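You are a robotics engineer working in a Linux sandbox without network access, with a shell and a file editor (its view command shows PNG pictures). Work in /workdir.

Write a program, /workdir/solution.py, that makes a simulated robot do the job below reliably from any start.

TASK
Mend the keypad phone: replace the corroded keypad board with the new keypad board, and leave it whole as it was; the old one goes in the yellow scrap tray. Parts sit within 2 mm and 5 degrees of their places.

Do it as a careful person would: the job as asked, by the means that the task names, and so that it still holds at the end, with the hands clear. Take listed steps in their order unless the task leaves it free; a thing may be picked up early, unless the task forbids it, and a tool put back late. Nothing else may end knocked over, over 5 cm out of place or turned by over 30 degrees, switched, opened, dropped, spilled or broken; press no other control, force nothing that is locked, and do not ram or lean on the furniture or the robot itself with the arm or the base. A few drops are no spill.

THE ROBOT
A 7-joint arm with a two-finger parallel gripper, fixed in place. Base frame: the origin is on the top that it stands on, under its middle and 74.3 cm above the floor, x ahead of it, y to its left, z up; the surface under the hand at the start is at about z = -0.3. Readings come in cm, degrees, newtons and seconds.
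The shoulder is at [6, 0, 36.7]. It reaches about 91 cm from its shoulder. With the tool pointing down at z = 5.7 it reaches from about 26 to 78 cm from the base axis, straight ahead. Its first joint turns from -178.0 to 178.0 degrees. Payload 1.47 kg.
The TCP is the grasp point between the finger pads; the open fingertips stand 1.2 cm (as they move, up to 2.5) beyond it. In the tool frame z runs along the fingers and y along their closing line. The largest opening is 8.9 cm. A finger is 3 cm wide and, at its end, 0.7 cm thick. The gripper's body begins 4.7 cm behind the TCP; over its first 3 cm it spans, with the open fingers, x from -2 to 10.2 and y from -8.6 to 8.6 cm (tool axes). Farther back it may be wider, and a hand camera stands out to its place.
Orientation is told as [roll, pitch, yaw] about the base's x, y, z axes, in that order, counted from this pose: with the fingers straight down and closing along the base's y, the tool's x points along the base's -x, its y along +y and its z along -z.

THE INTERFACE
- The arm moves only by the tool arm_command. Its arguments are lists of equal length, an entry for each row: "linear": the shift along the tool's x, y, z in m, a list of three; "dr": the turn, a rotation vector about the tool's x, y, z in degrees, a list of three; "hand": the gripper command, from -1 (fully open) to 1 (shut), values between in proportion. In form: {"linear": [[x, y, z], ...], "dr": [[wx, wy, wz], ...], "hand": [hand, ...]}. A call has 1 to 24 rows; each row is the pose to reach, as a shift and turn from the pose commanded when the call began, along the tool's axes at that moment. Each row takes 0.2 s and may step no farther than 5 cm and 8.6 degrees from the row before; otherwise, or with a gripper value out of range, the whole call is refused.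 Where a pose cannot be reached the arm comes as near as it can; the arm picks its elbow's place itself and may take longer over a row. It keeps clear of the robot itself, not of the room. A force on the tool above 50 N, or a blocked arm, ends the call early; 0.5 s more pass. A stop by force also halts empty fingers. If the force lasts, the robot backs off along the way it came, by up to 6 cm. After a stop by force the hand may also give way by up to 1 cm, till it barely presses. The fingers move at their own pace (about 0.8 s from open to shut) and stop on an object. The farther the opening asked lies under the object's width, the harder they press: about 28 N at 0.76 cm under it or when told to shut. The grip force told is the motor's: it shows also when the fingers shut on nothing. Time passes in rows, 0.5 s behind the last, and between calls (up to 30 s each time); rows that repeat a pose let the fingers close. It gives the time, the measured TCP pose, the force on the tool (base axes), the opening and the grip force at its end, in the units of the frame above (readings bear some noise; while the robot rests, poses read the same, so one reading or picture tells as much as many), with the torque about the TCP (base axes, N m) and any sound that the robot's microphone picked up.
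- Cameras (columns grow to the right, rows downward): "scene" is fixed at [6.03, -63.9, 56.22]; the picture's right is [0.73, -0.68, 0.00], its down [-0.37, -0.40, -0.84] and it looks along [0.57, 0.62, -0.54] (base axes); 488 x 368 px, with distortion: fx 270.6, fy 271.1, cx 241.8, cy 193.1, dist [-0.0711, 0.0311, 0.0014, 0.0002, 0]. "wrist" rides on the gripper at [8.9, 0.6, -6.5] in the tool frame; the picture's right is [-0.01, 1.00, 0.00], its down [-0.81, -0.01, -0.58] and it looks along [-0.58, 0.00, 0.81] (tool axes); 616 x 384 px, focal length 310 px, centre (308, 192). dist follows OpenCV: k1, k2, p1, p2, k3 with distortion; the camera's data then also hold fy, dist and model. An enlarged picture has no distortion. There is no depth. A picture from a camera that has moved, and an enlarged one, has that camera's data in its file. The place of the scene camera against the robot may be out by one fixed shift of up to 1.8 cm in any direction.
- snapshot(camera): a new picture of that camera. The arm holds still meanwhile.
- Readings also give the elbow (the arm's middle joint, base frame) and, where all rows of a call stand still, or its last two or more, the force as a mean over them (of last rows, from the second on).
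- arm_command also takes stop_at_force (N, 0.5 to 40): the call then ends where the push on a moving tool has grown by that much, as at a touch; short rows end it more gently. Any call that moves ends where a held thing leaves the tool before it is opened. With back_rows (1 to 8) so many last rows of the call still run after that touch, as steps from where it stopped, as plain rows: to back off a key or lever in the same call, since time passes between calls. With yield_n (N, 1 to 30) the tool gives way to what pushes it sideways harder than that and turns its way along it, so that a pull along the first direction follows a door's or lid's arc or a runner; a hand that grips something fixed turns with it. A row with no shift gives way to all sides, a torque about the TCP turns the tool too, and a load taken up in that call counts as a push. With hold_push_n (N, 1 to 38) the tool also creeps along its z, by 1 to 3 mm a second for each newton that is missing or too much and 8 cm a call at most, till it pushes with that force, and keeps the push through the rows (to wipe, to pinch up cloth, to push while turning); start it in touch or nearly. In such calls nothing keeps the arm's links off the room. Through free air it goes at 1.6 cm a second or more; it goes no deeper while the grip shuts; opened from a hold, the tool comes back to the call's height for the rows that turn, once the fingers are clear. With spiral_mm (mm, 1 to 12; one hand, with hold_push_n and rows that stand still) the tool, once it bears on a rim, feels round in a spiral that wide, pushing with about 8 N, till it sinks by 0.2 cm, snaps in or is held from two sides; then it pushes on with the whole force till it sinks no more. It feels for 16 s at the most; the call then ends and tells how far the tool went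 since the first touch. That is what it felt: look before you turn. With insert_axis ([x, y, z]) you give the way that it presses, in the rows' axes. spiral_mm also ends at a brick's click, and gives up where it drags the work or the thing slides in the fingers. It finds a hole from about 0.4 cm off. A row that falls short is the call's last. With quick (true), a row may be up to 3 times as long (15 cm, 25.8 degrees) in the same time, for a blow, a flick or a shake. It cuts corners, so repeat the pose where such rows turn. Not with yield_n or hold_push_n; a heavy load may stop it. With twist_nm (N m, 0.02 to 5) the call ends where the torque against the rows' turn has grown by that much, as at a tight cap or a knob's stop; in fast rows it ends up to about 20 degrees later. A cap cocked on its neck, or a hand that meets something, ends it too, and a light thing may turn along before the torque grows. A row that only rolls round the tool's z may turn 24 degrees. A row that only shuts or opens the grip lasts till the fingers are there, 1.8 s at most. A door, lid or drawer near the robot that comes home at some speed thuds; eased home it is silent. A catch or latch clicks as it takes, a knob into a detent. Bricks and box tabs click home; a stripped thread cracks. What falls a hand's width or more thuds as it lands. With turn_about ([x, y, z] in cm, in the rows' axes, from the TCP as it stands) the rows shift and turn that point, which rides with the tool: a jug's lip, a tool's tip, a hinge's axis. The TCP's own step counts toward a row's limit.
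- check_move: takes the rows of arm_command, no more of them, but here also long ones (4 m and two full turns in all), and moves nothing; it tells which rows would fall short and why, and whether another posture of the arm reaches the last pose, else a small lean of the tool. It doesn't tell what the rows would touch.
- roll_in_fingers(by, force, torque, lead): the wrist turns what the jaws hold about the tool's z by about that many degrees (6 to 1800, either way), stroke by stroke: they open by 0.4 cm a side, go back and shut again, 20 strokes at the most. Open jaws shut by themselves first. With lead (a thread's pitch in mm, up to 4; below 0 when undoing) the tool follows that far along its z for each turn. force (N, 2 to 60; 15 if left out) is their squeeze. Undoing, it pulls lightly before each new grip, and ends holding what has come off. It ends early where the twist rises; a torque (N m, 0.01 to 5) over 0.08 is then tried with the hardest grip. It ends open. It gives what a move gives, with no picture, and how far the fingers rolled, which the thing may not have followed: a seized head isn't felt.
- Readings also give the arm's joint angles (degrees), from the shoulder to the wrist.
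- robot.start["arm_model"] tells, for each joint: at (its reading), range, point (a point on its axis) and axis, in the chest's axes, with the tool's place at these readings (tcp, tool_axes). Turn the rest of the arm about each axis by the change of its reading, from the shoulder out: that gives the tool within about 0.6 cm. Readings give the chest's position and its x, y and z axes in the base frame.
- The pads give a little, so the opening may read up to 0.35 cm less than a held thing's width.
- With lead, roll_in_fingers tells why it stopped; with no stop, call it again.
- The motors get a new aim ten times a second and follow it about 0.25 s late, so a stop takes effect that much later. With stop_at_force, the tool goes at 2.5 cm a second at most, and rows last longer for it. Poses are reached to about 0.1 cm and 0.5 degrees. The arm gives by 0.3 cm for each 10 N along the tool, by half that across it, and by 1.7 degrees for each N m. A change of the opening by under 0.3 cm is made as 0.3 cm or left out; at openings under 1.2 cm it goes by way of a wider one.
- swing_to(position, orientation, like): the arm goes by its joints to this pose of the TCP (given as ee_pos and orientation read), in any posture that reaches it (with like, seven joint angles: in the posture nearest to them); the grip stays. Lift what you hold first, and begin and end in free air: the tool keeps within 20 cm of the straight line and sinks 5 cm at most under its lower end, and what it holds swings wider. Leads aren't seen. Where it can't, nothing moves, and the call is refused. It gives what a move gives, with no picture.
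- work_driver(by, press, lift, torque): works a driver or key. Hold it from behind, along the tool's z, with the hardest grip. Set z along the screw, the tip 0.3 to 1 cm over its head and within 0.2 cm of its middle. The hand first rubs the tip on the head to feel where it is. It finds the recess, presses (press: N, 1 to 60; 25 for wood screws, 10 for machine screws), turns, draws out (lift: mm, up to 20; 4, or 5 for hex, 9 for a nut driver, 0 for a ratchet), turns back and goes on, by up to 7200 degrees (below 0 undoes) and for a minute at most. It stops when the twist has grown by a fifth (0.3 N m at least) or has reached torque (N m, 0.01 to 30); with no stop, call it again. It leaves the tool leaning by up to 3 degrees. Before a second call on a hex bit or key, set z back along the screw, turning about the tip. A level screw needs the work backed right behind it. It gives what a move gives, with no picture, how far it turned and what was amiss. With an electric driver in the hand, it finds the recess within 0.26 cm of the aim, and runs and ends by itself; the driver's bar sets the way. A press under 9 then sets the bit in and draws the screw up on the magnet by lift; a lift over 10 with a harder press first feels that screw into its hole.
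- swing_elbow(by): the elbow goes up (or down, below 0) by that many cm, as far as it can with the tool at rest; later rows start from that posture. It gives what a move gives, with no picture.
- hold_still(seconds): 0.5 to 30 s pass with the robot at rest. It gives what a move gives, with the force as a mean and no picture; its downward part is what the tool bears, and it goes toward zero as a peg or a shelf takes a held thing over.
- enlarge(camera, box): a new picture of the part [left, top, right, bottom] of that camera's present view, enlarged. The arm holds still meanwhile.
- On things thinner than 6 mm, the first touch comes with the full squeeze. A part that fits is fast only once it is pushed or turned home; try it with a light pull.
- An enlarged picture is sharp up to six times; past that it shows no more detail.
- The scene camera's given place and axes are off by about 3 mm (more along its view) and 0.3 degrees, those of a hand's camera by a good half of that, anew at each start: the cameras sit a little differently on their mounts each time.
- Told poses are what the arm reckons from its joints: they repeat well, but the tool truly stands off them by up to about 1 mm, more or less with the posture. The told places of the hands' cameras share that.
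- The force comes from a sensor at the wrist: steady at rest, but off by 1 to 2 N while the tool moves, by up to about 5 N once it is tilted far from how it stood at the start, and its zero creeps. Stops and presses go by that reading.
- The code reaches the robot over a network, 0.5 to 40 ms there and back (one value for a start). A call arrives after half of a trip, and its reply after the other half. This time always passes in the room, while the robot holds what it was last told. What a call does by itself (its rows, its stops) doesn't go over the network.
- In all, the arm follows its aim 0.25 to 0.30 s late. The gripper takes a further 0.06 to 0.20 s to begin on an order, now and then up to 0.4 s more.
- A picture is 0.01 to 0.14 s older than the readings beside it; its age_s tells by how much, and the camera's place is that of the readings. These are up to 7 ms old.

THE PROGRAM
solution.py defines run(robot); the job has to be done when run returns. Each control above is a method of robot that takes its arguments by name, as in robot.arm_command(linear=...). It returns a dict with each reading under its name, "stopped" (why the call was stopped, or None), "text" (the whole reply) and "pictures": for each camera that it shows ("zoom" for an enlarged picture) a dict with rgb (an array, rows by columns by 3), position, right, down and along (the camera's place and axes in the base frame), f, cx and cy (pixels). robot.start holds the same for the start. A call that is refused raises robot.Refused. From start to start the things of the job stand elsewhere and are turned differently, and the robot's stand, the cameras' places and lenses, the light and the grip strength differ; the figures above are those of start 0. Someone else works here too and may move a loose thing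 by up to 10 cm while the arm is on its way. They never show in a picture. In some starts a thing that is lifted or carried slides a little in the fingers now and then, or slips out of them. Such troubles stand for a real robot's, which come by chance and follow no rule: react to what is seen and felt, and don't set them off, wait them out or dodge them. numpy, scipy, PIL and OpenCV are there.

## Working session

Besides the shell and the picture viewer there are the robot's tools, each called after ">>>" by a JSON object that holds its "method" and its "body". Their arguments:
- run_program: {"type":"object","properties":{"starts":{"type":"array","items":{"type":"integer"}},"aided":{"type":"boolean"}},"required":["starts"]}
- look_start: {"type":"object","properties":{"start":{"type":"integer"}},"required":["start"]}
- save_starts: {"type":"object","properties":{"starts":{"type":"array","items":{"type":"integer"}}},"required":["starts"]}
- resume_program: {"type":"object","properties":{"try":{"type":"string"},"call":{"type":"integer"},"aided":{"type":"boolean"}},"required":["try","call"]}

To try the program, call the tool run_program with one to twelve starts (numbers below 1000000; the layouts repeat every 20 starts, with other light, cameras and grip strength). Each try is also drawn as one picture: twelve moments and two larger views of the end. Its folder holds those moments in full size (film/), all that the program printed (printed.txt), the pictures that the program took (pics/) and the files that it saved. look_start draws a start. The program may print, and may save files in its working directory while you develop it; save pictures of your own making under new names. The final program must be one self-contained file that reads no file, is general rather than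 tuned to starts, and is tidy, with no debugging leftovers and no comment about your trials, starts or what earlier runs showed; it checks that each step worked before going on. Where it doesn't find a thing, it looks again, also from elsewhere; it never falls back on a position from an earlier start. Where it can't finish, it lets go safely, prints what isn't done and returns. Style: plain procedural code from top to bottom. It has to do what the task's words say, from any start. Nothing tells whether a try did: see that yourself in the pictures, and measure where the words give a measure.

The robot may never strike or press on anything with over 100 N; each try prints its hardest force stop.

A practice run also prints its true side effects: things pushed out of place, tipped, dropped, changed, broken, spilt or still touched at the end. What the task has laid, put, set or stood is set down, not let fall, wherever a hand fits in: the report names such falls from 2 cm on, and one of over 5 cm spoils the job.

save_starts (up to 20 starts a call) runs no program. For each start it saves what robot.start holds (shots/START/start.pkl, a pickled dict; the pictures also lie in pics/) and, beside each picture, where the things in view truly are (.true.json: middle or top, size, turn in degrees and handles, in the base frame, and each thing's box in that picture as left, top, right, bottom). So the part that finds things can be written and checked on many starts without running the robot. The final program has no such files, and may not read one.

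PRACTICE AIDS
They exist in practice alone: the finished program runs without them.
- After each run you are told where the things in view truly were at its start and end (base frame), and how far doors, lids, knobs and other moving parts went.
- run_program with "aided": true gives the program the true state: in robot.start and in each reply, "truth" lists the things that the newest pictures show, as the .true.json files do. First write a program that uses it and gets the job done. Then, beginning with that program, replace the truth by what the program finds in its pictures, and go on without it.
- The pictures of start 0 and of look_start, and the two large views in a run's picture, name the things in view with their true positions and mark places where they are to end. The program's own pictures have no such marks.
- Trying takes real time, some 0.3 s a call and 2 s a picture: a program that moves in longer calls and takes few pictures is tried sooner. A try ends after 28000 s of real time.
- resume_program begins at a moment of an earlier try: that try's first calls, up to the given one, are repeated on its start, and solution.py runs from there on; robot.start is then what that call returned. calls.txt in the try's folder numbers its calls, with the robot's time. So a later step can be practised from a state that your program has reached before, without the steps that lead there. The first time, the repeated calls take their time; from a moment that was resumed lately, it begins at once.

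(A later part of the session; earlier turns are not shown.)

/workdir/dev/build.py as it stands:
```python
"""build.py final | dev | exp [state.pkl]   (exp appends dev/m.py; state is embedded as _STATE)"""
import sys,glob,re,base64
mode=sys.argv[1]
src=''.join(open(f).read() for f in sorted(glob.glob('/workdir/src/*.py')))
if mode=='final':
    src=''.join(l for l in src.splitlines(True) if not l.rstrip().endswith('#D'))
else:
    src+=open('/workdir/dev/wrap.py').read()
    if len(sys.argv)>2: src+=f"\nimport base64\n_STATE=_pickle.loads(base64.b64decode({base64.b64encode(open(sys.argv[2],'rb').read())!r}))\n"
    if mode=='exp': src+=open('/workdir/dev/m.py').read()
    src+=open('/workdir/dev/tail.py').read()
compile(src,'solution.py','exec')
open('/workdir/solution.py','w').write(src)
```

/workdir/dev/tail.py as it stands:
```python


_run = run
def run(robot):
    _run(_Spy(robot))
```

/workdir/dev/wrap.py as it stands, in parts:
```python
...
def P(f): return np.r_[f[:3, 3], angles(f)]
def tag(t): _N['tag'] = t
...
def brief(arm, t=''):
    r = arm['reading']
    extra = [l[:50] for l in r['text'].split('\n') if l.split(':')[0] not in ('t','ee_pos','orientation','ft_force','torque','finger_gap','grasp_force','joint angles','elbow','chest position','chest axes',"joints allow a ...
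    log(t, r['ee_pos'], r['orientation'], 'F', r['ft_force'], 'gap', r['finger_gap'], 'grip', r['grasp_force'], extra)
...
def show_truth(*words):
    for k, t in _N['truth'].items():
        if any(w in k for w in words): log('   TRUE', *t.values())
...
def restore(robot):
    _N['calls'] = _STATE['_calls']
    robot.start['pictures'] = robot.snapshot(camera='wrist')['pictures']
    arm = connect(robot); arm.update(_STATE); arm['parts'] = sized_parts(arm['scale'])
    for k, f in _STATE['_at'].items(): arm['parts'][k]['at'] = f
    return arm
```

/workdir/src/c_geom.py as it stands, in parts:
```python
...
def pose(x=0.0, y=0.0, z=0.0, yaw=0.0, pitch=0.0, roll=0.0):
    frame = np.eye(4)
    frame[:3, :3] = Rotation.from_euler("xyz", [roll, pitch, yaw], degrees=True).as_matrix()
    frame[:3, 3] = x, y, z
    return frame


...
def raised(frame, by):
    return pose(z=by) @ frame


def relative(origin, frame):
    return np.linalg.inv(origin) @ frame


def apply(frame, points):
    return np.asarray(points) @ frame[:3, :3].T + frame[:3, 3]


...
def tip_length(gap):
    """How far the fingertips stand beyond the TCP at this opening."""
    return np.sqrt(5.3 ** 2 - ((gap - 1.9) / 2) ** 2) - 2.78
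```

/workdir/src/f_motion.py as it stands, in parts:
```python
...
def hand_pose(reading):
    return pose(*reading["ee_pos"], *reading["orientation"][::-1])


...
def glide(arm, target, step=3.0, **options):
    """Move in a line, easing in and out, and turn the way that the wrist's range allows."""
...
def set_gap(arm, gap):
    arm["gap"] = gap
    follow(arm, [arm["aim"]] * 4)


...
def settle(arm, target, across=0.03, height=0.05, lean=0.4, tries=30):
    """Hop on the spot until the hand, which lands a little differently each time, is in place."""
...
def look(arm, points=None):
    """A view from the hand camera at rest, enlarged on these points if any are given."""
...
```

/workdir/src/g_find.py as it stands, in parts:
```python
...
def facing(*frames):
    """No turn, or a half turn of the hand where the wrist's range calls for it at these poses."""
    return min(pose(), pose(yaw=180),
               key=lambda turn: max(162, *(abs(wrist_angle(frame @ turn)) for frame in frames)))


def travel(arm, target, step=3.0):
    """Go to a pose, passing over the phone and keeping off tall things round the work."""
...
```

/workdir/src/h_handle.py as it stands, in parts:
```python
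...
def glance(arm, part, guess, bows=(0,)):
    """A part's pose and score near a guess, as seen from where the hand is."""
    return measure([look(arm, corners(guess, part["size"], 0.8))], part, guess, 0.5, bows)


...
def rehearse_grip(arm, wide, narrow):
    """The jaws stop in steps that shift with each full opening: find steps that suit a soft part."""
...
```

>>> {"method": "run_program", "body": {"starts": [1,3,4,7,9,16], "aided": true}}

```text
start 1: the program ran to its end; ended at 161 s after 130 calls; force stops 0; side effects: none; picture: runs/029_start1/film.png
truly, at the start (base frame, cm): new keypad board middle [42.1, 1.3, 1.2], turned -133.0 degrees; rubber keymat middle [50.7, 17.9, 2.7], turned -128.0 degrees; red front shell middle [52.4, 20.2, 2.4], turned -128.0 degrees; yellow scrap tray top [35.1, 20.5, 0.1], turned -151.0 degrees; yellow scrap tray middle [35.1, 20.5, 0.9], turned -151.0 degrees
truly, at the end (base frame, cm): new keypad board middle [42.1, 1.3, 1.2], turned -133.0 degrees; rubber keymat middle [50.7, 17.9, 2.7], turned -128.0 degrees; red front shell middle [52.4, 20.2, 2.4], turned -128.0 degrees; yellow scrap tray top [35.1, 20.5, 0.1], turned -151.0 degrees
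Not done: the new board was not found.

start 3: the program ran to its end; ended at 1016 s after 861 calls; force stops 0; side effects: none; picture: runs/029_start3/film.png
truly, at the start (base frame, cm): new keypad board middle [35.0, 3.2, 1.0], turned -128.0 degrees; rubber keymat middle [44.7, 19.8, 2.4], turned -129.0 degrees; red front shell middle [46.4, 21.9, 2.0], turned -129.0 degrees; yellow scrap tray top [26.1, 23.4, -0.1], turned -117.0 degrees; yellow scrap tray middle [26.1, 23.4, 0.6], turned -117.0 degrees; spare parts mat middle [59.1, 36.1, 0.1], turned -129.0 degrees; vibration motor middle [61.1, 55.7, 1.0], turned -129.0 degrees
truly, at the end (base frame, cm): new keypad board middle [35.0, 3.2, 1.0], turned -128.0 degrees; small display middle [47.6, 23.4, 2.2], turned -129.0 degrees; white dome sheet middle [41.7, 23.5, 0.7], turned -71.0 degrees; rubber keymat middle [60.9, 39.0, 0.9], turned -129.0 degrees; red front shell middle [65.1, 31.1, 1.1], turned -129.0 degrees; corroded keypad board middle [46.4, 21.9, 2.1], turned -129.0 degrees; yellow scrap tray top [26.1, 23.4, -0.1], turned -117.0 degrees; circuit board mat middle [38.0, 0.9, 0.2], turned -128.0 degrees; yellow scrap tray middle [26.1, 23.4, 0.6], turned -117.0 degrees; keypad phone leaflet middle [67.7, 4.7, 13.1], turned -129.0 degrees; spare parts mat middle [59.1, 36.1, 0.1], turned -129.0 degrees
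Not done: the dome sheet was not found.

start 4: the program ran to its end; ended at 1239 s after 1061 calls; force stops 0; side effects: none; picture: runs/029_start4/film.png
truly, at the start (base frame, cm): new keypad board middle [68.7, 28.7, 0.9], turned -1.0 degrees; rubber keymat middle [48.3, 24.7, 2.4], turned -1.0 degrees; red front shell middle [45.6, 24.7, 2.1], turned -1.0 degrees; yellow scrap tray top [60.2, 16.4, 0.0], turned 10.0 degrees; yellow scrap tray middle [60.2, 16.4, 0.6], turned 10.0 degrees
truly, at the end (base frame, cm): new keypad board middle [68.7, 28.7, 0.9], turned -1.0 degrees; oblong earpiece middle [27.6, 20.9, 0.2], turned 0.0 degrees; small display middle [24.0, 17.8, 0.9], turned -1.0 degrees; white dome sheet middle [30.4, 25.7, 0.8], turned -1.0 degrees; rubber keymat middle [23.1, 25.8, 1.0], turned -1.0 degrees; red front shell middle [26.8, 34.0, 1.2], turned 0.0 degrees; corroded keypad board middle [59.4, 15.9, 0.2], turned -162.0 degrees; yellow scrap tray top [60.0, 16.0, 0.0], turned 19.0 degrees; yellow scrap tray middle [60.0, 16.0, 0.7], turned 19.0 degrees; circuit board mat middle [68.8, 32.4, 0.2], turned -1.0 degrees; spare parts mat middle [26.7, 26.1, 0.2], turned -1.0 degrees; keypad phone leaflet middle [48.0, 52.2, 12.0], turned -1.0 degrees
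Not done: the keypad board was not found.

start 7: the program ran to its end; ended at 2075 s after 1814 calls; force stops 2, the hardest at 103 N; side effects: none; picture: runs/029_start7/film.png
truly, at the start (base frame, cm): new keypad board middle [39.9, -6.3, 1.0], turned -127.0 degrees; rubber keymat middle [49.1, 9.8, 2.6], turned -132.0 degrees; red front shell middle [51.0, 11.9, 2.3], turned -132.0 degrees; yellow scrap tray top [34.5, 15.0, 0.0], turned 180.0 degrees; yellow scrap tray middle [34.5, 15.0, 0.8], turned 180.0 degrees; circuit board mat middle [42.9, -8.5, 0.2], turned -127.0 degrees; spare parts mat middle [64.4, 25.5, 0.2], turned -132.0 degrees; keypad phone leaflet middle [72.0, -6.0, 13.6], turned -131.0 degrees
truly, at the end (base frame, cm): rubber keymat middle [49.1, 9.8, 2.6], turned -132.0 degrees; red front shell middle [51.0, 11.9, 2.3], turned -132.0 degrees; corroded keypad board middle [34.5, 15.0, 0.3], turned -180.0 degrees; yellow scrap tray top [34.4, 15.0, 0.0], turned 180.0 degrees; yellow scrap tray middle [34.4, 15.0, 0.8], turned 180.0 degrees; circuit board mat middle [42.9, -8.5, 0.2], turned -127.0 degrees; keypad phone leaflet middle [72.0, -6.0, 13.6], turned -131.0 degrees; spare parts mat middle [64.4, 25.5, 0.2], turned -132.0 degrees; camera bezel middle [73.7, 36.6, 0.9], turned -132.0 degrees; copper heat plate middle [78.3, 32.2, 0.9], turned -132.0 degrees
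The phone is mended and the corroded board is in the scrap tray.

start 9: the program ran to its end; ended at 91 s after 83 calls; force stops 0; side effects: none; picture: runs/029_start9/film.png
truly, at the start (base frame, cm): new keypad board middle [32.2, -7.2, 1.4], turned -137.0 degrees; rubber keymat middle [41.2, 6.9, 2.9], turned -137.0 degrees; red front shell middle [43.2, 8.8, 2.6], turned -137.0 degrees; yellow scrap tray top [24.6, 10.4, 0.4], turned -156.0 degrees; yellow scrap tray middle [24.6, 10.4, 1.1], turned -156.0 degrees; spare parts mat middle [57.7, 21.2, 0.6], turned -137.0 degrees; circuit board mat middle [34.6, -9.7, 0.5], turned -137.0 degrees; keypad phone leaflet middle [59.8, -12.7, 13.9], turned -135.0 degrees; camera bezel middle [67.6, 31.2, 1.3], turned -137.0 degrees
truly, at the end (base frame, cm): new keypad board middle [32.2, -7.2, 1.4], turned -137.0 degrees; rubber keymat middle [41.2, 6.9, 2.9], turned -137.0 degrees; red front shell middle [43.2, 8.8, 2.6], turned -137.0 degrees; yellow scrap tray top [24.6, 10.4, 0.4], turned -156.0 degrees
Not done: the phone was not found.

start 16: the program ran to its end; ended at 2067 s after 1520 calls; force stops 9, the hardest at 59 N; side effects: none; picture: runs/029_start16/film.png
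truly, at the start (base frame, cm): new keypad board middle [72.5, -22.7, 0.8], turned -40.0 degrees; rubber keymat middle [60.1, -14.1, 2.2], turned -44.0 degrees; red front shell middle [58.2, -12.3, 1.9], turned -44.0 degrees; yellow scrap tray top [61.2, -33.5, -0.2], turned -42.0 degrees
truly, at the end (base frame, cm): new keypad board middle [72.5, -22.7, 0.8], turned -40.0 degrees; small display middle [38.1, -2.2, 0.8], turned -43.0 degrees; white dome sheet middle [47.4, -1.3, 0.7], turned -43.0 degrees; rubber keymat middle [42.3, 3.4, 0.9], turned -44.0 degrees; red front shell middle [49.9, 6.3, 1.1], turned -44.0 degrees; corroded keypad board middle [57.8, -11.2, 2.1], turned -44.0 degrees; yellow scrap tray top [61.2, -33.5, -0.2], turned -42.0 degrees; circuit board mat middle [74.8, -20.0, 0.0], turned -40.0 degrees; keypad phone leaflet middle [79.5, 4.6, 13.3], turned -45.0 degrees; yellow scrap tray middle [61.2, -33.5, 0.5], turned -42.0 degrees; spare parts mat middle [44.9, 1.4, 0.0], turned -44.0 degrees; camera bezel middle [34.8, 10.8, 0.6], turned -44.0 degrees; copper heat plate middle [39.2, 15.0, 0.6], turned -44.0 degrees
Not done: the keypad board was not found.
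```

```bash
cd /workdir && for s in 3 4 7 16; do echo == $s; bash dev/L 029_start$s 'EXP' | sed 's/.*EXP//'; done
```

```text
== 3
 -.7 .1 0 .096 .066 -.067 -.014 1.3 1.5 .2 .0 -.0 .0 .86 2.0 2.1 1.9 1.98
 .0 .1 1 .096 .066 -.045 -.004 1.1 .7 .1 .023 -.089 -.795 .83 2.0 2.1 1.9 1.98
 -.7 .5 0 .096 .066 -.187 -.224 .0 .4 .1 .07 -.061 -.067 .82 2.0 2.1 1.9 1.98
 .0 .5 0 .066 .036 -.19 -.184 -.1 .4 .0 .062 -.064 -.766 .8 2.0 2.5 1.9 1.98
 .0 .5 0 .066 .036 -.049 -.044 .2 .4 .0 -.018 -.03 -.143 .86 2.0 2.1 1.9 1.98
 .0 .1 1 .066 .066 -.053 -.034 .3 .2 .0 -.044 -.0 .048 .83 2.0 2.1 1.9 1.98
 .0 .5 0 .096 -.144 -.179 -.194 -.1 .1 .0 -.06 -.023 .161 .86 1.9 2.9 1.7 1.98
 -.7 .1 0 .066 -.024 -.086 -.024 .5 1.4 .0 .1 -.084 -1.173 .84 2.0 2.1 1.9 1.98
 .0 .5 1 .096 .066 -.116 -.044 1.5 1.1 1.1 .023 -.015 .58 .8 2.4 2.8 2.0 1.98
 -.7 .5 0 .096 .156 -.219 .056 6.1 13.0 .0 .031 -.037 .446 .83 2.0 2.1 1.9 1.98
 .0 .5 0 .066 .036 -.174 -.044 2.3 1.5 .1 .118 -.057 -1.193 .8 2.0 2.1 1.9 1.98
 -.7 .5 1 .066 .066 -.174 -.054 2.7 .2 .1 .094 -.035 .48 .79 2.0 2.1 1.9 1.98
 -.7 .5 1 .036 .036 -.07 -.064 .1 .0 .0 .08 -.016 .59 .83 2.0 2.1 1.9 1.98
 .0 .1 1 .096 .036 -.192 -.064 2.9 1.6 1.1 .072 -.022 .48 .8 2.3 2.8 1.9 1.98
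 .0 .1 0 .066 .036 -.084 -.044 .3 .1 .1 .072 -.008 .505 .81 2.0 2.1 1.9 1.98
 .0 .1 0 .066 .036 -.209 -.234 -.3 .1 .1 .084 -.008 -.014 .82 2.0 2.1 1.9 1.98
 .0 .5 1 .096 .066 -.105 -.034 .8 .6 .0 .096 .028 1.175 .82 2.0 2.1 1.9 1.98
 -.7 .5 0 .096 .036 -.11 -.084 -.2 .0 .3 .117 .019 .33 .83 1.9 2.7 1.8 1.98
 .0 .5 0 .036 .036 -.065 -.024 .2 .1 .0 .125 -.067 -.399 .82 2.0 2.1 1.9 1.98
 .0 .1 0 .036 .036 -.155 -.064 1.6 .0 .1 .1 .011 .245 .78 2.0 2.1 1.9 1.98
 -.7 .1 0 .066 .066 -.203 -.034 1.8 26.0 12.8 .081 -.023 .164 .83 2.0 3.7 1.9 1.98
 .0 .1 1 .066 .036 -.063 -.024 .3 .7 .4 -.022 .09 5.147 .83 2.0 3.3 1.9 1.98
 .0 .5 0 .066 .156 -.099 -.204 -.2 .3 .3 .084 -.007 1.093 .79 2.0 3.1 1.8 1.98
 -.7 .1 1 .066 .036 -.18 -.004 3.5 1.8 .1 -.158 .035 .115 .35 -.4 2.3 1.9 1.98
 -.7 .1 1 .066 .066 -.141 -.074 1.6 .2 .0 -.139 -.029 .225 .5 -.4 1.8 1.9 1.98
 -.7 .5 0 .066 .066 -.062 -.034 .5 .0 .0 -.055 -.044 .257 .51 -.4 1.8 1.9 1.98
 -.7 .5 1 .096 .096 -.081 -.014 .9 .3 .0 -.078 -.02 .21 .52 -.4 1.8 1.9 1.98
 -.7 .5 0 .096 .066 -.156 -.034 2.2 .3 .1 -.11 -.015 .144 .53 -.4 1.8 1.9 1.98
 .0 .1 1 .036 .066 -.129 -.124 -.8 .4 .5 -.069 -.015 .213 .54 -.4 1.8 1.7 1.98
 .0 .1 0 .066 .066 -.058 -.034 .0 .1 .0 -.091 -.049 .246 .52 -.4 1.8 1.9 1.98
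== 4
 .0 .5 0 .027 .027 -.129 -.06 2.7 .4 .0 .0 .0 .0 .8 2.0 2.1 1.9 2.03
 .0 .1 1 .077 .077 -.073 -.03 1.3 1.0 .1 -.01 -.074 .444 .78 2.0 2.1 1.9 2.03
 -.7 .5 1 .077 .077 -.104 -.02 2.9 1.0 .1 -.012 -.059 -.143 .77 2.0 2.1 1.9 2.03
 -.7 .5 1 .077 .027 -.138 -.02 2.7 1.1 .2 -.051 -.134 .198 .79 2.0 2.1 1.9 2.03
 -.7 .5 1 .077 .027 -.173 -.05 2.7 1.0 .1 -.066 -.14 -.124 .78 2.0 2.1 1.9 2.03
 .0 .1 0 .077 -.173 -.217 -.25 .5 18.0 17.7 -.087 -.086 .472 .77 2.6 2.7 2.5 2.03
 .0 .1 0 .027 -.173 -.179 -.14 .6 17.7 18.3 .24 .033 1.259 .81 2.7 2.9 2.4 2.03
 -.7 .5 0 .077 -.173 -.159 -.17 1.0 17.6 18.0 .227 .04 1.003 .8 2.6 2.9 2.3 2.03
 .0 .1 0 .107 -.173 -.08 -.06 .7 17.3 18.2 .115 .065 1.862 .86 2.5 2.8 2.2 2.03
 -.7 .5 1 .107 -.173 -.124 -.12 .7 18.4 18.1 .123 -.062 -1.07 .81 2.6 2.8 2.2 2.03
 -.7 .5 1 .107 .077 -.047 .01 1.8 .8 .4 .057 -.042 -.892 .85 1.9 2.7 1.8 2.03
 .0 .5 1 .077 -.023 -.201 -.06 1.4 27.4 .0 .008 -.075 .299 .79 2.0 2.1 1.9 2.03
 -.7 .5 1 .077 .077 -.162 .1 .3 .4 .1 .076 .01 .455 .78 1.9 2.9 1.7 2.03
 .0 .5 0 .077 .077 -.116 -.03 2.3 .6 .1 .003 -.054 -.682 .77 2.0 2.1 1.9 2.03
 .0 .5 0 .027 -.023 -.098 -.14 .7 .0 .0 -.081 -.063 .03 .8 2.0 2.1 1.9 2.03
 .0 .5 1 .027 .027 -.113 -.17 1.0 .6 .1 -.067 -.035 .12 .79 2.0 2.1 1.9 2.03
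 -.7 .1 0 .077 .027 -.05 -.02 1.3 .8 .6 -.059 -.04 .01 .79 2.3 2.7 1.9 2.03
 .0 .5 0 .077 .107 -.122 -.14 .9 .7 .2 -.068 -.011 .423 .82 2.1 2.3 1.9 2.03
 .0 .1 0 .077 .027 -.1 -.04 2.5 .6 .1 .046 .004 .601 .8 2.4 2.9 1.9 2.03
 -.7 .1 1 .077 .077 -.055 .01 .9 .1 .0 .028 -.02 1.051 .78 2.0 2.1 1.9 2.03
 -.7 .1 1 .027 .027 -.044 -.04 .6 .1 .0 .021 .01 .149 .78 2.0 2.1 1.9 2.03
 .0 .5 1 .077 .107 -.161 -.01 2.0 .4 .0 .059 -.079 .25 .78 2.0 2.1 1.9 2.03
 .0 .5 1 .077 .027 -.086 -.02 2.2 .8 .1 .025 -.129 -1.08 .81 2.0 2.1 1.9 2.03
 .0 .5 1 .077 .027 -.195 -.07 3.2 1.6 .3 -.01 -.07 .271 .8 2.3 2.8 1.9 2.03
 .0 .5 0 .107 .027 -.128 -.01 3.0 1.4 .1 -.049 -.056 -.017 .8 2.0 2.1 1.9 2.03
 -.7 .5 0 .107 .147 -.164 .05 4.1 10.4 1.7 -.002 -.063 .965 .77 1.9 2.6 1.8 2.03
 .0 .1 0 .077 .107 -.164 -.18 1.3 .0 .2 .019 -.076 -.771 .76 1.8 2.9 1.7 2.03
 .0 .1 1 .077 -.173 -.169 -.23 .9 16.6 16.6 .029 -.076 .907 .75 2.5 2.6 2.4 2.03
 -.7 .5 0 .077 -.173 -.217 -.3 .7 16.6 18.0 .062 -.063 -.752 .78 2.6 2.7 2.5 2.03
 -.7 .5 1 .107 .077 -.17 -.05 3.7 1.3 .5 -.037 -.076 .491 .75 2.3 2.9 1.9 2.03
== 7
 .0 .1 1 .089 .049 -.145 -.009 3.0 .8 .1 .0 .0 .0 .78 2.2 2.4 2.1 2.21
 -.7 .1 0 .089 .049 -.145 -.039 3.1 .5 .1 -.009 -.036 .084 .68 2.2 2.4 2.1 2.21
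 -.7 .5 0 .049 .049 -.174 -.029 3.3 .5 .0 .089 -.039 -.09 .71 2.2 2.3 2.1 2.21
 .0 .5 0 .049 .089 -.073 .051 1.8 .3 .1 .11 .001 .061 .73 2.2 2.3 2.1 2.21
 -.7 .5 0 .089 .049 -.214 -.029 4.3 1.3 .1 .116 .096 .024 .72 2.2 2.3 2.1 2.21
 .0 .5 1 .049 .019 -.179 -.049 3.3 1.3 .2 .141 -.011 .027 .74 2.6 3.3 2.1 2.21
 .0 .5 0 .049 .049 -.056 -.019 1.3 .5 .2 .129 .002 -.176 .75 2.2 2.3 2.1 2.21
 -.7 .5 1 .089 .049 -.185 -.129 1.7 1.3 .1 .058 .037 .08 .68 2.1 3.2 1.9 2.21
 .0 .5 1 .089 .419 -.22 .101 2.7 3.1 2.2 .071 .075 1.416 .77 2.2 2.7 2.0 2.21
 .0 .1 0 .049 -.181 -.204 -.189 1.1 .1 .1 .005 -.027 -1.271 .7 2.2 2.3 2.1 2.21
 -.7 .5 0 .089 .089 -.07 .001 3.1 .6 .4 -.032 .021 -.232 .71 2.5 3.2 2.1 2.21
 .0 .5 1 .089 .049 -.055 .011 2.9 .6 .0 .009 .004 .397 .73 2.2 2.3 2.1 2.21
 .0 .1 0 .089 .089 -.2 -.169 1.2 .0 .6 .06 -.0 .283 .73 2.1 3.0 2.0 2.21
 -.7 .5 0 .089 .019 -.187 -.079 3.4 2.1 .6 .018 .061 .974 .7 2.2 3.0 2.0 2.21
 .0 .5 1 .089 .089 -.15 .041 5.5 1.7 .0 -.048 -.043 -1.367 .7 2.2 2.9 2.0 2.21
 .0 .1 1 .049 .609 -.181 .051 8.3 9.5 2.0 -.014 .029 .711 .74 2.3 3.4 2.1 2.21
 .0 .1 1 .019 .019 -.074 -.029 2.5 .0 .1 .026 .065 .587 .71 2.2 2.3 2.1 2.21
 -.7 .1 1 .019 -.051 -.154 -.069 3.1 3.5 1.8 -.013 .066 .501 .7 2.3 2.8 2.1 2.21
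 .0 .1 0 .019 .019 -.09 -.029 1.2 .1 .0 -.051 -.031 -1.188 .75 2.2 2.4 2.1 2.21
 -.7 .1 1 .089 .049 -.08 .021 3.3 .6 .0 -.043 .011 -.299 .76 2.2 2.3 2.1 2.21
 -.7 .5 1 .019 -.111 -.136 -.119 1.4 .3 .0 -.01 .034 .108 .73 2.2 2.3 2.1 2.21
 -.7 .1 0 .049 .049 -.107 -.029 2.1 .1 .1 .042 .004 .352 .73 2.2 2.3 2.1 2.21
 -.7 .5 0 .049 .049 -.055 -.039 .6 .8 .1 .065 .037 .182 .71 2.2 2.3 2.1 2.21
 .0 .1 0 .049 .049 -.158 .061 5.0 .6 .1 .089 -.002 .316 .73 2.2 2.4 2.1 2.21
 -.7 .1 1 .089 .049 -.215 -.049 4.4 1.9 .3 .054 .116 .408 .75 2.8 3.4 2.1 2.21
 -.7 .1 0 .089 -.051 -.15 .001 .7 .5 .1 .081 .071 .261 .71 2.2 2.7 2.1 2.21
 -.7 .1 1 .019 .019 -.041 -.019 1.6 .0 .1 -.069 .018 -.116 .8 2.2 2.3 2.1 2.21
 .0 .1 0 .019 .049 -.191 .051 2.3 .1 .3 -.09 .0 -.008 .78 2.2 2.8 2.0 2.21
 .0 .1 1 .089 .049 -.154 -.029 3.5 2.3 .9 .018 .054 1.409 .74 2.6 3.4 2.1 2.21
 -.7 .1 1 .019 .019 -.091 -.049 3.3 .1 .0 -.005 .069 1.711 .79 2.2 2.3 2.1 2.21
== 16
 .0 .5 0 .091 .091 -.176 -.053 2.2 1.9 .0 .0 .0 .0 .84 1.8 2.0 1.7 1.87
 -.7 .1 0 .091 .151 -.199 -.163 .4 .5 .1 .021 .082 .191 .83 2.0 3.4 1.6 1.87
 .0 .5 0 .091 .021 -.179 -.073 2.1 .0 .0 .078 -.091 .749 .88 1.8 3.5 1.7 1.87
 .0 .1 0 .091 .021 -.177 -.063 2.3 1.7 .4 .181 -.202 -7.206 .75 2.5 3.3 1.7 1.87
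 .0 .1 1 .091 .021 -.186 -.013 .2 .5 .1 .324 -.019 -1.943 .76 2.2 2.6 1.7 1.87
 -.7 .1 1 .091 .021 -.19 -.193 .4 .1 .0 .281 -.05 -.344 .77 1.8 1.9 1.7 1.87
 .0 .1 1 .091 .021 -.062 -.023 .7 .2 .1 .162 -.052 -1.125 .75 1.8 1.9 1.7 1.87
 .0 .1 0 .091 .091 -.11 -.033 1.7 .1 .0 .144 -.035 -.748 .77 1.8 1.9 1.7 1.87
 -.7 .5 1 .091 .091 -.141 .027 -.5 .1 .0 .142 -.04 -.765 .75 1.8 2.0 1.7 1.87
 .0 .1 0 .021 .021 -.061 -.043 1.7 .6 .0 .148 -.009 -.971 .74 1.8 1.9 1.7 1.87
 .0 .1 0 .021 .021 -.051 -.043 .3 .2 .1 .086 -.023 -.6 .73 1.8 1.9 1.7 1.87
 .0 .5 0 .021 .021 -.061 -.033 .6 .4 .1 .107 -.019 -.569 .73 1.8 1.9 1.7 1.87
 .0 .5 0 .091 .021 -.12 -.033 2.2 1.0 .2 .107 -.002 -.476 .76 2.2 2.6 1.7 1.87
 .0 .5 1 .091 .091 -.061 -.033 1.0 .3 .1 .118 .022 -.782 .76 1.8 1.9 1.7 1.87
 .0 .5 1 .021 .091 -.197 -.203 .3 .1 .4 .12 -.003 -.38 .73 1.7 2.8 1.6 1.87
 -.7 .1 1 .091 -.009 -.204 -.073 2.0 16.7 27.1 .052 .076 -.071 .75 2.2 2.8 2.0 1.87
 .0 .5 0 .091 .021 -.148 -.053 2.8 1.1 .4 .02 -.015 -1.589 .78 2.3 2.7 1.7 1.87
 -.7 .1 1 .021 .021 -.177 -.053 2.6 .5 .1 .006 -.005 -.415 .85 1.8 1.9 1.7 1.87
 -.7 .5 1 .091 .091 -.131 -.043 2.4 .5 .0 -.044 -.023 -.903 .79 1.8 1.9 1.7 1.87
 -.7 .1 0 .091 .091 -.138 -.013 2.9 .7 .0 .01 -.003 -.32 .83 1.8 1.9 1.7 1.87
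 -.7 .1 1 .091 .091 -.137 -.133 .4 1.0 .0 -.017 .049 -.308 .82 1.7 2.6 1.6 1.87
 -.7 .5 1 .091 .091 -.063 -.023 .8 .2 .1 .086 .062 .103 .76 1.8 1.9 1.7 1.87
 -.7 .1 1 .091 .091 -.145 -.023 2.7 1.1 .0 .06 .044 -.282 .77 1.8 1.9 1.7 1.87
 .0 .5 0 .091 .091 -.105 .167 .1 .1 .0 -.022 .019 -.481 .81 1.8 1.9 1.7 1.87
 .0 .1 1 .091 .021 -.171 -.053 2.7 1.1 .2 .121 .103 .385 .75 2.2 2.6 1.7 1.87
 .0 .1 0 .091 .021 -.086 -.043 1.6 .2 .6 .025 .08 -.571 .77 2.2 2.6 1.7 1.87
 .0 .1 0 .091 .021 -.128 -.013 2.0 .1 .1 -.016 .009 -1.487 .82 1.8 1.9 1.7 1.87
 -.7 .1 0 .091 .091 -.054 -.043 1.4 .1 .1 -.003 -.021 -.104 .84 1.8 1.9 1.7 1.87
 -.7 .1 1 .091 .181 -.217 -.083 .5 8.7 8.2 -.017 -.01 -.571 .82 2.3 4.1 2.0 1.87
 -.7 .5 0 .021 .091 -.104 -.003 2.8 2.0 .0 .095 .028 -1.095 .75 1.8 2.0 1.7 1.87
```

```bash
cd /workdir && for s in 1 9; do echo == $s; bash dev/L 029_start$s 'hunt|CAL'; done; echo; bash dev/L 029_start7 'TRANSFER|FAILED|CAME|LOST|press|height|SHELL|felt| at |down'
```

```text
== 1
[8|3] hunt phone .74 .87 [52.758 20.019 1.8 -128.667] red
[41|11] CAL [52.44 20.167 1.846 -128.216 .017 -.1] 1.036192184973732 [-.108 .075 .121 -.054 -.087 -.024] touch .09385898209136867
[47|13] hunt spare mat .57 .78 [64.813 34.485 .977 -128.264] None
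[51|15] hunt scrap tray .92 .97 [35.168 20.547 -.236 -150.822] yellow
[55|17] hunt new board .43 .53 [52.507 20.622 .904 -127.216] red
[57|18] hunt new board .42 .4 [70.747 7.312 .904 -140.601] red
[59|19] hunt new board .39 .41 [69.125 5.881 .904 40.938] red
[65|21] hunt new board .75 .83 [42.13 1.206 .904 -133.139] None
[67|22] hunt new board .49 .64 [41.944 1.277 .904 -129.755] None
[69|23] hunt new board .48 .55 [52.92 20.712 .904 -128.216] red
[75|25] hunt new board .43 .51 [51.971 20.403 .904 -128.216] red
[77|26] hunt new board .38 .33 [57.383 -5.726 .904 -130.139] None
[79|27] hunt new board .38 .31 [50.788 18.918 .904 55.707] red
[85|29] hunt new board .47 .56 [53.018 19.746 .904 -127.216] red
[87|30] hunt new board .46 .46 [32.333 22.276 .904 -152.985] yellow
[89|31] hunt new board .39 .39 [31.872 22.121 .904 31.476] yellow
[95|33] hunt new board .47 .52 [52.474 21.824 .904 -128.216] red
[97|34] hunt new board .4 .31 [40.081 22.961 .904 -63.985] yellow
[99|35] hunt new board .38 .47 [48.684 15.695 .904 53.245] None
[105|37] hunt new board .39 .37 [61.83 -3.952 .904 -134.601] None
[107|38] hunt new board .39 .4 [61.866 -4.206 .904 48.322] None
[109|39] hunt new board .38 .42 [56.085 20.859 .904 -126.216] red
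[115|41] hunt new board .43 .4 [53.966 21.406 .904 -127.216] red
[117|42] hunt new board .39 .49 [52.112 23.916 .904 -128.755] red
[119|43] hunt new board .39 .25 [54.629 20.561 .904 -113.908] red
[125|45] hunt new board .4 .3 [39.338 21.706 .904 122.938] yellow
[127|46] hunt new board .33 .28 [39.042 22.436 .904 136.784] yellow
[129|47] hunt new board .31 .24 [39.795 21.795 .904 -52.601] yellow
== 9
[8|3] hunt phone .77 .92 [43.39 8.887 1.8 -136.667] None
[10|4] hunt phone .73 .67 [43.198 8.68 1.8 43.333] None
[12|5] hunt phone .65 .55 [43.849 -19.387 1.8 -135.667] None
[18|7] hunt phone .77 .91 [43.541 8.885 1.8 -136.667] None
[20|8] hunt phone .72 .7 [43.325 8.719 1.8 43.333] None
[22|9] hunt phone .67 .57 [56.227 -8.743 1.8 -147.667] None
[28|11] hunt phone .77 .91 [43.206 8.824 1.8 -136.667] None
[30|12] hunt phone .72 .64 [42.983 8.681 1.8 43.333] None
[32|13] hunt phone .56 .48 [77.463 35.024 1.8 135.] None
[38|15] hunt phone .47 .39 [24.823 12.257 1.8 23.333] yellow
[40|16] hunt phone .47 .38 [25.088 12.44 1.8 -155.833] yellow
[42|17] hunt phone .44 .51 [64.41 4.967 1.8 45.] None
[48|19] hunt phone .64 .53 [32.87 -6.574 1.8 -136.667] green
[50|20] hunt phone .57 .5 [32.645 -7.9 1.8 45.] green
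[52|21] hunt phone .53 .56 [48.986 -32.013 1.8 -146.667] None
[58|23] hunt phone .52 .47 [89.844 3.083 1.8 -135.833] None
[60|24] hunt phone .5 .5 [89.248 2.617 1.8 43.333] None
[62|25] hunt phone .48 .48 [62.687 11.081 1.8 45.] None
[68|27] hunt phone .49 .42 [69.483 28.692 1.8 132.333] None
[70|28] hunt phone .46 .38 [72.9 40.178 1.8 134.333] None
[72|29] hunt phone .44 .32 [72.26 40.811 1.8 -46.667] None
[78|31] hunt phone .46 .35 [7.846 17.347 1.8 .] None
[80|32] hunt phone .41 .35 [7.776 17.347 1.8 -180.] None
[82|33] hunt phone .4 .29 [-1.364 17.437 1.8 .] None

[40|11] felt [51.43, 12.51, 5.23] [.0, .0, -131.4] F [.1, -.1, .2] gap 3.46 grip .2 []
[76|24] TRANSFER front shell 0 [18.943 -8.672 .999 -.16 . -.] .7
[96|26] down [70.07, 20.44, 3.27] [-.1, -.2, -131.5] F [-.4, -.3, .8] gap 4.92 grip 23.7 ['stopped in row 15: the force on the tool changed b']
[97|26] at [-.034 .025 -.031 .045 -.001 -.1]
[108|29] TRANSFER front shell 1 [-.034 .005 .001 .36 -.001 .] .79
[117|32] TRANSFER keymat 0 [25.282 -.631 1.509 -.025 . .] .83
[143|37] down [66.14, 28.11, 3.48] [.0, -.1, -131.5] F [-.1, .2, .8] gap 3.37 grip .4 ['stopped in row 6: the force on the tool changed by']
[144|37] at [.058 .024 .019 .046 -. .]
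[155|40] TRANSFER keymat 1 [.037 .036 .051 .124 . .] .81
[882|103] TRANSFER dome sheet 0 [18.469 -.661 1.422 -.057 . .] .66
[898|103] grip [49.03, 9.73, 4.69] [.0, .1, -131.4] F [.0, -.4, 2.1] gap 3.96 grip .1 ['stops so far: 2, the hardest at 103 N', 'stopped in row 4: the held thing left the
[909|107] up [48.98, 9.69, 5.98] [.1, .1, -131.4] F [.6, .1, .6] gap 3.96 grip .0 ['stops so far: 2, the hardest at 103 N']
[909|107] PICK FAILED
[921|110] TRANSFER dome sheet 1 [18.372 -.69 1.416 -1.313 . -.] .68
[936|110] grip [49.06, 9.84, 4.61] [.1, .0, -131.7] F [2.0, -.2, 3.3] gap 3.89 grip .0 ['stops so far: 2, the hardest at 103 N']
[947|114] up [49.02, 9.81, 5.99] [.0, -.1, -131.7] F [.6, -.1, .4] gap 3.89 grip .1 ['stops so far: 2, the hardest at 103 N']
[947|114] PICK FAILED
[959|117] TRANSFER dome sheet 2 [18.354 -.625 1.389 -.088 . .] .62
[982|117] grip [49.06, 9.75, 4.63] [-.3, .1, -131.8] F [1.5, -.7, 2.8] gap 3.96 grip .3 ['stops so far: 2, the hardest at 103 N']
[987|119] BOARD CAME UP
[987|119] PICK FAILED
[999|122] TRANSFER dome sheet 3 [18.525 -.583 1.51 2.269 -2.04 -.379] .71
[1022|122] grip [49.07, 9.75, 4.66] [-.4, -2.1, -131.6] F [.8, .4, 2.3] gap 3.96 grip .5 ['stops so far: 2, the hardest at 103 N']
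[1033|126] up [49.07, 9.73, 6.15] [-.4, -2.2, -131.6] F [.5, .0, .2] gap 3.93 grip .1 ['stops so far: 2, the hardest at 103 N']
[1033|126] PICK FAILED
[1045|129] TRANSFER dome sheet 4 [18.493 -.691 1.384 .243 .055 -.237] .75
[1059|129] grip [48.99, 9.76, 4.6] [.2, .0, -131.6] F [.8, -.2, 3.1] gap 3.96 grip .1 ['stops so far: 2, the hardest at 103 N']
[1070|133] up [48.96, 9.76, 5.88] [.0, -.1, -131.6] F [.5, .0, .5] gap 3.93 grip .1 ['stops so far: 2, the hardest at 103 N']
[1070|133] PICK FAILED
[1082|136] TRANSFER dome sheet 5 [18.551 -.694 1.369 -.232 .053 -.238] .78
[1100|136] grip [48.89, 9.72, 4.5] [-.3, -.2, -131.3] F [.7, -.2, .1] gap 3.96 grip .0 ['stops so far: 2, the hardest at 103 N', 'stopped in row 4: the held thing left th
[1111|140] up [48.86, 9.7, 5.99] [-.3, -.2, -131.3] F [.4, -.2, .4] gap 3.96 grip .0 ['stops so far: 2, the hardest at 103 N']
[1111|140] PICK FAILED
[1123|143] TRANSFER dome sheet 6 [18.326 -.583 1.444 .591 .056 -.237] .7
[1144|143] grip [49.1, 9.8, 4.58] [-.2, .1, -131.6] F [.6, .1, 2.1] gap 3.96 grip .3 ['stops so far: 2, the hardest at 103 N']
[1155|147] up [49.08, 9.76, 6.0] [-.2, .1, -131.6] F [.2, -.2, .4] gap 3.93 grip .2 ['stops so far: 2, the hardest at 103 N']
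[1162|148] down [61.62, 23.15, 3.09] [-.2, .1, -131.6] F [.3, -.2, .4] gap 3.93 grip .1 ['stops so far: 2, the hardest at 103 N']
[1163|148] at [.053 -.07 -.024 -.054 -.104 -.2]
[1174|151] TRANSFER dome sheet 7 [-.017 -.051 .009 .095 . -.] .81
[1183|154] TRANSFER display 0 [19.353 7.031 1.434 .004 . -.] .78
[1190|154] grip [52.38, 13.54, 4.75] [-.2, .1, -131.6] F [.4, -.2, .6] gap 3.56 grip 18.1 ['stops so far: 2, the hardest at 103 N']
[1201|158] up [52.39, 13.51, 6.22] [-.2, .1, -131.6] F [.5, -.2, .2] gap 3.56 grip 18.6 ['stops so far: 2, the hardest at 103 N']
[1208|159] down [59.97, 32.68, 3.37] [-.2, .1, -131.6] F [.5, -.4, .7] gap 3.56 grip 18.5 ['stops so far: 2, the hardest at 103 N', 'stopped in row 7: the force on the to
[1209|159] at [.004 -.014 .034 -.054 . -.2]
[1220|162] TRANSFER display 1 [.032 -.043 -.004 .045 . -.] .87
[1229|165] TRANSFER earpiece 0 [13.106 4.077 2.216 .166 -. .] .67
[1239|165] grip [53.81, 15.12, 5.21] [-.1, -10.9, -131.2] F [.5, -.4, .5] gap 2.31 grip .1 ['stops so far: 2, the hardest at 103 N', 'stopped in row 4: the held thing lef
[1250|169] up [53.81, 15.12, 6.64] [-.1, -10.9, -131.2] F [.6, -.5, .5] gap 1.32 grip .1 ['stops so far: 2, the hardest at 103 N']
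[1250|169] PICK FAILED
[1262|172] TRANSFER earpiece 1 [13.131 3.994 2.282 .334 . .] .74
[1286|172] grip [53.75, 15.15, 5.23] [.1, -10.9, -131.3] F [.6, -.6, .6] gap 1.35 grip .8 ['stops so far: 2, the hardest at 103 N']
[1297|176] up [53.73, 15.12, 6.67] [.1, -10.9, -131.2] F [.7, -.4, .4] gap 1.32 grip .1 ['stops so far: 2, the hardest at 103 N']
[1297|176] PICK FAILED
[1309|179] TRANSFER earpiece 2 [13.2 3.988 2.173 .263 . .] .79
[1322|179] grip [53.69, 15.14, 5.18] [.0, -11.1, -131.3] F [.9, -.8, .8] gap 1.45 grip 3.5 ['stops so far: 2, the hardest at 103 N', 'stopped in row 4: the held thing lef
[1333|183] up [53.68, 15.12, 6.67] [.0, -11.1, -131.3] F [.7, -.7, .6] gap 1.45 grip 3.5 ['stops so far: 2, the hardest at 103 N']
[1339|184] down [59.54, 27.66, 3.04] [.0, -11.1, -131.3] F [.8, -.1, 1.5] gap 1.45 grip 3.1 ['stops so far: 2, the hardest at 103 N', 'stopped in row 6: the force on the 
[1340|184] at [.002 .05 .012 .246 -.102 -.]
[1351|187] TRANSFER earpiece 3 [.02 .003 .009 -.264 . .] .8
[1360|190] TRANSFER keypad board 0 [-16.478 2.943 2.149 48.714 .001 .] .56
[1368|190] grip [50.93, 11.95, 4.31] [.0, .0, -131.5] F [.6, -.6, .3] gap 4.16 grip 17.5 ['stops so far: 2, the hardest at 103 N']
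[1371|191] up [50.91, 11.94, 5.84] [.0, .0, -131.5] F [.7, -.5, .3] gap 4.16 grip 18.7 ['stops so far: 2, the hardest at 103 N']
[1378|192] down [34.4, 14.95, 2.39] [-.1, .0, -180.0] F [.5, -.3, .3] gap 4.16 grip 18.3 ['stops so far: 2, the hardest at 103 N', 'stopped in row 7: the force on the too
[1379|192] at [.018 -.008 .219 .194 .101 -.1]
[1390|195] TRANSFER keypad board 1 [-.024 -.027 .089 .283 . .] .63
[1399|198] TRANSFER keypad board 0 [20.973 3.823 -1.346 4.924 . .] .73
[1426|198] grip [39.92, -6.32, 2.94] [.0, .0, -126.6] F [.3, -.7, .6] gap 4.16 grip 18.4 ['stops so far: 2, the hardest at 103 N']
[1429|199] up [39.93, -6.31, 4.42] [.0, .0, -126.6] F [.5, -.7, .5] gap 4.16 grip 18.4 ['stops so far: 2, the hardest at 103 N']
[1445|200] down [50.98, 11.93, 4.3] [.1, .0, -131.6] F [.9, -.5, .7] gap 4.16 grip 18.5 ['stops so far: 2, the hardest at 103 N', 'stopped in row 9: the force on the tool
[1446|200] at [.012 .027 .024 -.054 .001 .1]
[1457|203] TRANSFER keypad board 1 [-.008 -.008 .039 .026 . -.] .68
[1475|209] TRANSFER earpiece 0 [-13.205 -4.012 -2.104 -1.024 -.001 .] .66
[1494|209] grip [59.46, 27.65, 3.02] [-.1, -10.9, -132.6] F [.6, -.9, .2] gap 1.45 grip 2.8 ['stops so far: 2, the hardest at 103 N', 'stopped in row 4: the held thing le
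[1497|210] up [59.45, 27.64, 4.47] [.0, -10.9, -132.6] F [.3, -.6, .5] gap 1.29 grip .1 ['stops so far: 2, the hardest at 103 N']
[1497|210] PICK FAILED
[1509|213] TRANSFER earpiece 1 [-13.32 -4.027 -2.104 -.086 -.001 .] .72
[1523|213] grip [59.58, 27.75, 2.98] [-.1, -10.9, -131.9] F [.4, -.7, .7] gap 1.45 grip 28.2 ['stops so far: 2, the hardest at 103 N']
[1526|214] up [59.59, 27.71, 4.41] [-.1, -10.9, -131.9] F [.3, -.9, .4] gap 1.45 grip 27.6 ['stops so far: 2, the hardest at 103 N']
[1539|215] down [53.71, 15.07, 5.21] [.0, -10.9, -131.4] F [1.3, -.2, .4] gap 1.45 grip 27.9 ['stops so far: 2, the hardest at 103 N', 'stopped in row 4: the force on the
[1540|215] at [.004 -.01 .146 .112 -.001 -.098]
[1558|216] down [53.71, 15.14, 5.08] [.0, -10.9, -131.4] F [.9, -.6, 1.0] gap 1.45 grip 26.9 ['stops so far: 2, the hardest at 103 N', 'stopped in row 7: the force on the
[1559|216] at [-.034 -.052 .016 .131 -.001 .]
[1570|219] TRANSFER earpiece 2 [-.052 -.09 .114 -.167 -. -.] .69
[1588|225] TRANSFER display 0 [-19.393 -7.057 -1.421 .178 -.001 .] .73
[1606|225] grip [59.96, 32.69, 3.32] [.0, .0, -131.5] F [.2, -.3, .7] gap 3.56 grip 18.2 ['stops so far: 2, the hardest at 103 N']
[1609|226] up [59.95, 32.71, 4.83] [.0, .0, -131.5] F [.3, -.6, .4] gap 3.56 grip 18.4 ['stops so far: 2, the hardest at 103 N']
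[1626|227] down [52.31, 13.51, 4.73] [.1, .0, -131.8] F [.4, -.4, .9] gap 3.56 grip 18.5 ['stops so far: 2, the hardest at 103 N', 'stopped in row 6: the force on the too
[1627|227] at [.005 .02 .009 -.091 -.1 .1]
[1638|230] TRANSFER display 1 [.011 -.01 .012 -.046 . -.] .68
[1656|236] TRANSFER dome sheet 0 [-18.38 .588 -1.439 .131 -.001 .] .74
[1672|236] grip [61.65, 23.16, 3.06] [.0, -.1, -131.3] F [.4, -.6, .4] gap 3.96 grip .6 ['stops so far: 2, the hardest at 103 N']
[1675|237] up [61.6, 23.15, 4.55] [.0, -.1, -131.3] F [.4, -.7, .4] gap 3.96 grip .1 ['stops so far: 2, the hardest at 103 N']
[1682|238] down [48.99, 9.77, 4.63] [.0, .6, -131.7] F [.5, -.6, 1.1] gap 3.96 grip .9 ['stops so far: 2, the hardest at 103 N', 'stopped in row 8: the force on the tool 
[1683|238] at [.01 .011 .1 -.093 .032 .]
[1694|241] TRANSFER dome sheet 1 [-.028 .015 -.043 . . .] .79
[1712|247] TRANSFER keymat 0 [-25.287 .675 -1.547 .183 -.001 .001] .86
[1723|247] grip [66.15, 28.11, 3.5] [.1, .0, -131.2] F [.6, -.6, .8] gap 3.37 grip .7 ['stops so far: 2, the hardest at 103 N']
[1726|248] up [66.11, 28.1, 4.98] [.1, .0, -131.2] F [.5, -.7, .2] gap 3.37 grip .5 ['stops so far: 2, the hardest at 103 N']
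[1736|249] down [48.83, 9.61, 4.99] [.1, .1, -131.7] F [.4, -.6, 1.1] gap 3.37 grip .9 ['stops so far: 2, the hardest at 103 N', 'stopped in row 6: the force on the tool 
[1737|249] at [.014 -.003 -.046 -.129 .099 .101]
[1748|252] TRANSFER keymat 1 [.022 -.026 -.035 -.192 . .] .79
[1757|255] TRANSFER front shell 0 [-19.033 8.665 -.939 .424 . .] .79
[1763|255] grip [70.06, 20.43, 3.3] [.0, .0, -131.2] F [.8, -.7, .7] gap 4.92 grip 23.8 ['stops so far: 2, the hardest at 103 N']
[1766|256] up [70.05, 20.45, 4.81] [.1, .0, -131.2] F [.4, -.6, .4] gap 4.92 grip 24.9 ['stops so far: 2, the hardest at 103 N']
[1780|257] down [50.93, 11.95, 4.42] [.1, .0, -131.7] F [.6, -.6, .8] gap 4.92 grip 24.1 ['stops so far: 2, the hardest at 103 N', 'stopped in row 13: the force on the to
[1781|257] at [.029 -.024 .161 -.155 -.099 .1]
[1792|260] TRANSFER front shell 1 [-.001 -.022 .16 -.096 -. -.] .64
[1795|260] press [51.46, 12.51, 5.32] [.0, .0, -131.7] F [.3, -.9, 1.1] gap 3.43 grip .2 ['stops so far: 2, the hardest at 103 N', 'stopped in row 14: the force on the to
[1796|260] height .09999999999999964
[1797|260] press [51.68, 12.53, 5.2] [.0, .1, -131.5] F [.6, -1.0, 6.3] gap 3.37 grip .0 ['heard: snap', 'stops so far: 2, the hardest at 103 N', 'stopped in row 21: the 
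[1798|260] height -.040000000000000036
[1803|260] felt [51.22, 12.47, 5.23] [.1, .3, -131.4] F [.4, -.7, .7] gap 3.43 grip .1 ['stops so far: 2, the hardest at 103 N']
[1804|260] SHELL .0
[1813|263] SHELL [-.016 -.032 .028 .021 . .]
```

```bash
cd /workdir && ls runs/029_start7/*.st runs/029_start16/*.st runs/029_start4/*.st && cat > dev/m.py <<'E'

def run(robot):
    arm = restore(robot)
    rng = np.random.default_rng(3)
    part = arm['parts']['dome sheet']; tag('exp')
    seat = part['at']; turn = facing(seat)
    for k in range(6):
        sq = .07; tipz = (-.06, -.12)[k % 2]; x = 0
        wide, narrow = part['width'] + .7, part['width'] - sq
        G = lambda f: f @ pose(x, 0, tipz + tip_length(part['width'])) @ turn
        travel(arm, raised(G(seat), 1.2))
        rehearse_grip(arm, wide, narrow)
        set_gap(arm, wide)
        d, q = glance(arm, part, seat)
        hand = G(seat @ pose(0, relative(seat, d)[1, 3]))
        settle(arm, hand, .025, .02, .2); m = P(relative(hand, hand_pose(arm['reading'])))
        def shot(t):
            for side in (-1, 1):
                tag(f'{k}{t}{side}_z'); look(arm, apply(seat, [(-1.3, side * 1.8, 0)]))
            brief(arm, f'{k}{t}')
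        shot('a')
        set_gap(arm, narrow); shot('b')
        glide(arm, raised(hand, .1 - tipz), .1); shot('c')
        glide(arm, raised(hand, .3 - tipz), .1); shot('d'); show_truth('dome')
        glide(arm, raised(hand, -tipz), .2); set_gap(arm, wide)
E
python dev/build.py exp runs/029_start7/state_exp_*.st
```

```text
runs/029_start16/state_display_1354.st
runs/029_start16/state_dome_sheet_912.st
runs/029_start16/state_earpiece_1404.st
runs/029_start16/state_exp_245.st
runs/029_start16/state_front_shell_110.st
runs/029_start16/state_keymat_151.st
runs/029_start16/state_keypad_board_1451.st
runs/029_start4/state_display_795.st
runs/029_start4/state_dome_sheet_728.st
runs/029_start4/state_earpiece_840.st
runs/029_start4/state_exp_165.st
runs/029_start4/state_front_shell_58.st
runs/029_start4/state_keymat_100.st
runs/029_start4/state_keypad_board_885.st
runs/029_start7/state_display_1174.st
runs/029_start7/state_display_1579.st
runs/029_start7/state_dome_sheet_1647.st
runs/029_start7/state_dome_sheet_873.st
runs/029_start7/state_earpiece_1220.st
runs/029_start7/state_earpiece_1466.st
runs/029_start7/state_exp_155.st
runs/029_start7/state_front_shell_1748.st
runs/029_start7/state_front_shell_65.st
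runs/029_start7/state_in_display_1638.st
runs/029_start7/state_in_dome_sheet_1694.st
runs/029_start7/state_in_earpiece_1570.st
runs/029_start7/state_in_keymat_1748.st
runs/029_start7/state_in_new_1457.st
runs/029_start7/state_in_shell_1792.st
runs/029_start7/state_keymat_108.st
runs/029_start7/state_keymat_1703.st
runs/029_start7/state_keypad_board_1351.st
runs/029_start7/state_keypad_board_1390.st
```

>>> {"method": "resume_program", "body": {"try": "029_start7", "call": 155, "aided": true}}

```text
start 7: the program ran to its end; ended at 425 s after 222 calls; force stops 0; side effects: the hand isn't clear of kp display; picture: runs/030_start7/film.png
truly, at the start (base frame, cm): new keypad board middle [39.9, -6.3, 1.0], turned -127.0 degrees; rubber keymat middle [49.1, 9.8, 2.6], turned -132.0 degrees; red front shell middle [51.0, 11.9, 2.3], turned -132.0 degrees; yellow scrap tray top [34.5, 15.0, 0.0], turned 180.0 degrees; yellow scrap tray middle [34.5, 15.0, 0.8], turned 180.0 degrees; circuit board mat middle [42.9, -8.5, 0.2], turned -127.0 degrees; spare parts mat middle [64.4, 25.5, 0.2], turned -132.0 degrees; keypad phone leaflet middle [72.0, -6.0, 13.6], turned -131.0 degrees
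truly, at the end (base frame, cm): new keypad board middle [39.9, -6.3, 1.0], turned -127.0 degrees; oblong earpiece middle [54.2, 15.6, 2.4], turned -132.0 degrees; small display middle [52.3, 13.5, 2.4], turned -132.0 degrees; white dome sheet middle [49.0, 9.8, 2.3], turned -132.0 degrees; rubber keymat middle [66.3, 28.2, 1.1], turned -131.0 degrees; red front shell middle [70.1, 20.4, 1.3], turned -131.0 degrees; corroded keypad board middle [51.0, 12.0, 2.4], turned -132.0 degrees; yellow scrap tray top [34.5, 15.0, 0.0], turned 180.0 degrees; yellow scrap tray middle [34.5, 15.0, 0.8], turned 180.0 degrees; circuit board mat middle [42.9, -8.5, 0.2], turned -127.0 degrees; spare parts mat middle [64.4, 25.5, 0.2], turned -132.0 degrees; keypad phone leaflet middle [72.0, -6.0, 13.6], turned -131.0 degrees; camera bezel middle [73.7, 36.6, 0.9], turned -132.0 degrees; copper heat plate middle [78.3, 32.2, 0.9], turned -132.0 degrees; narrow cover plate middle [81.3, 35.5, 0.9], turned -132.0 degrees; loudspeaker box middle [77.1, 40.4, 1.0], turned -132.0 degrees
```

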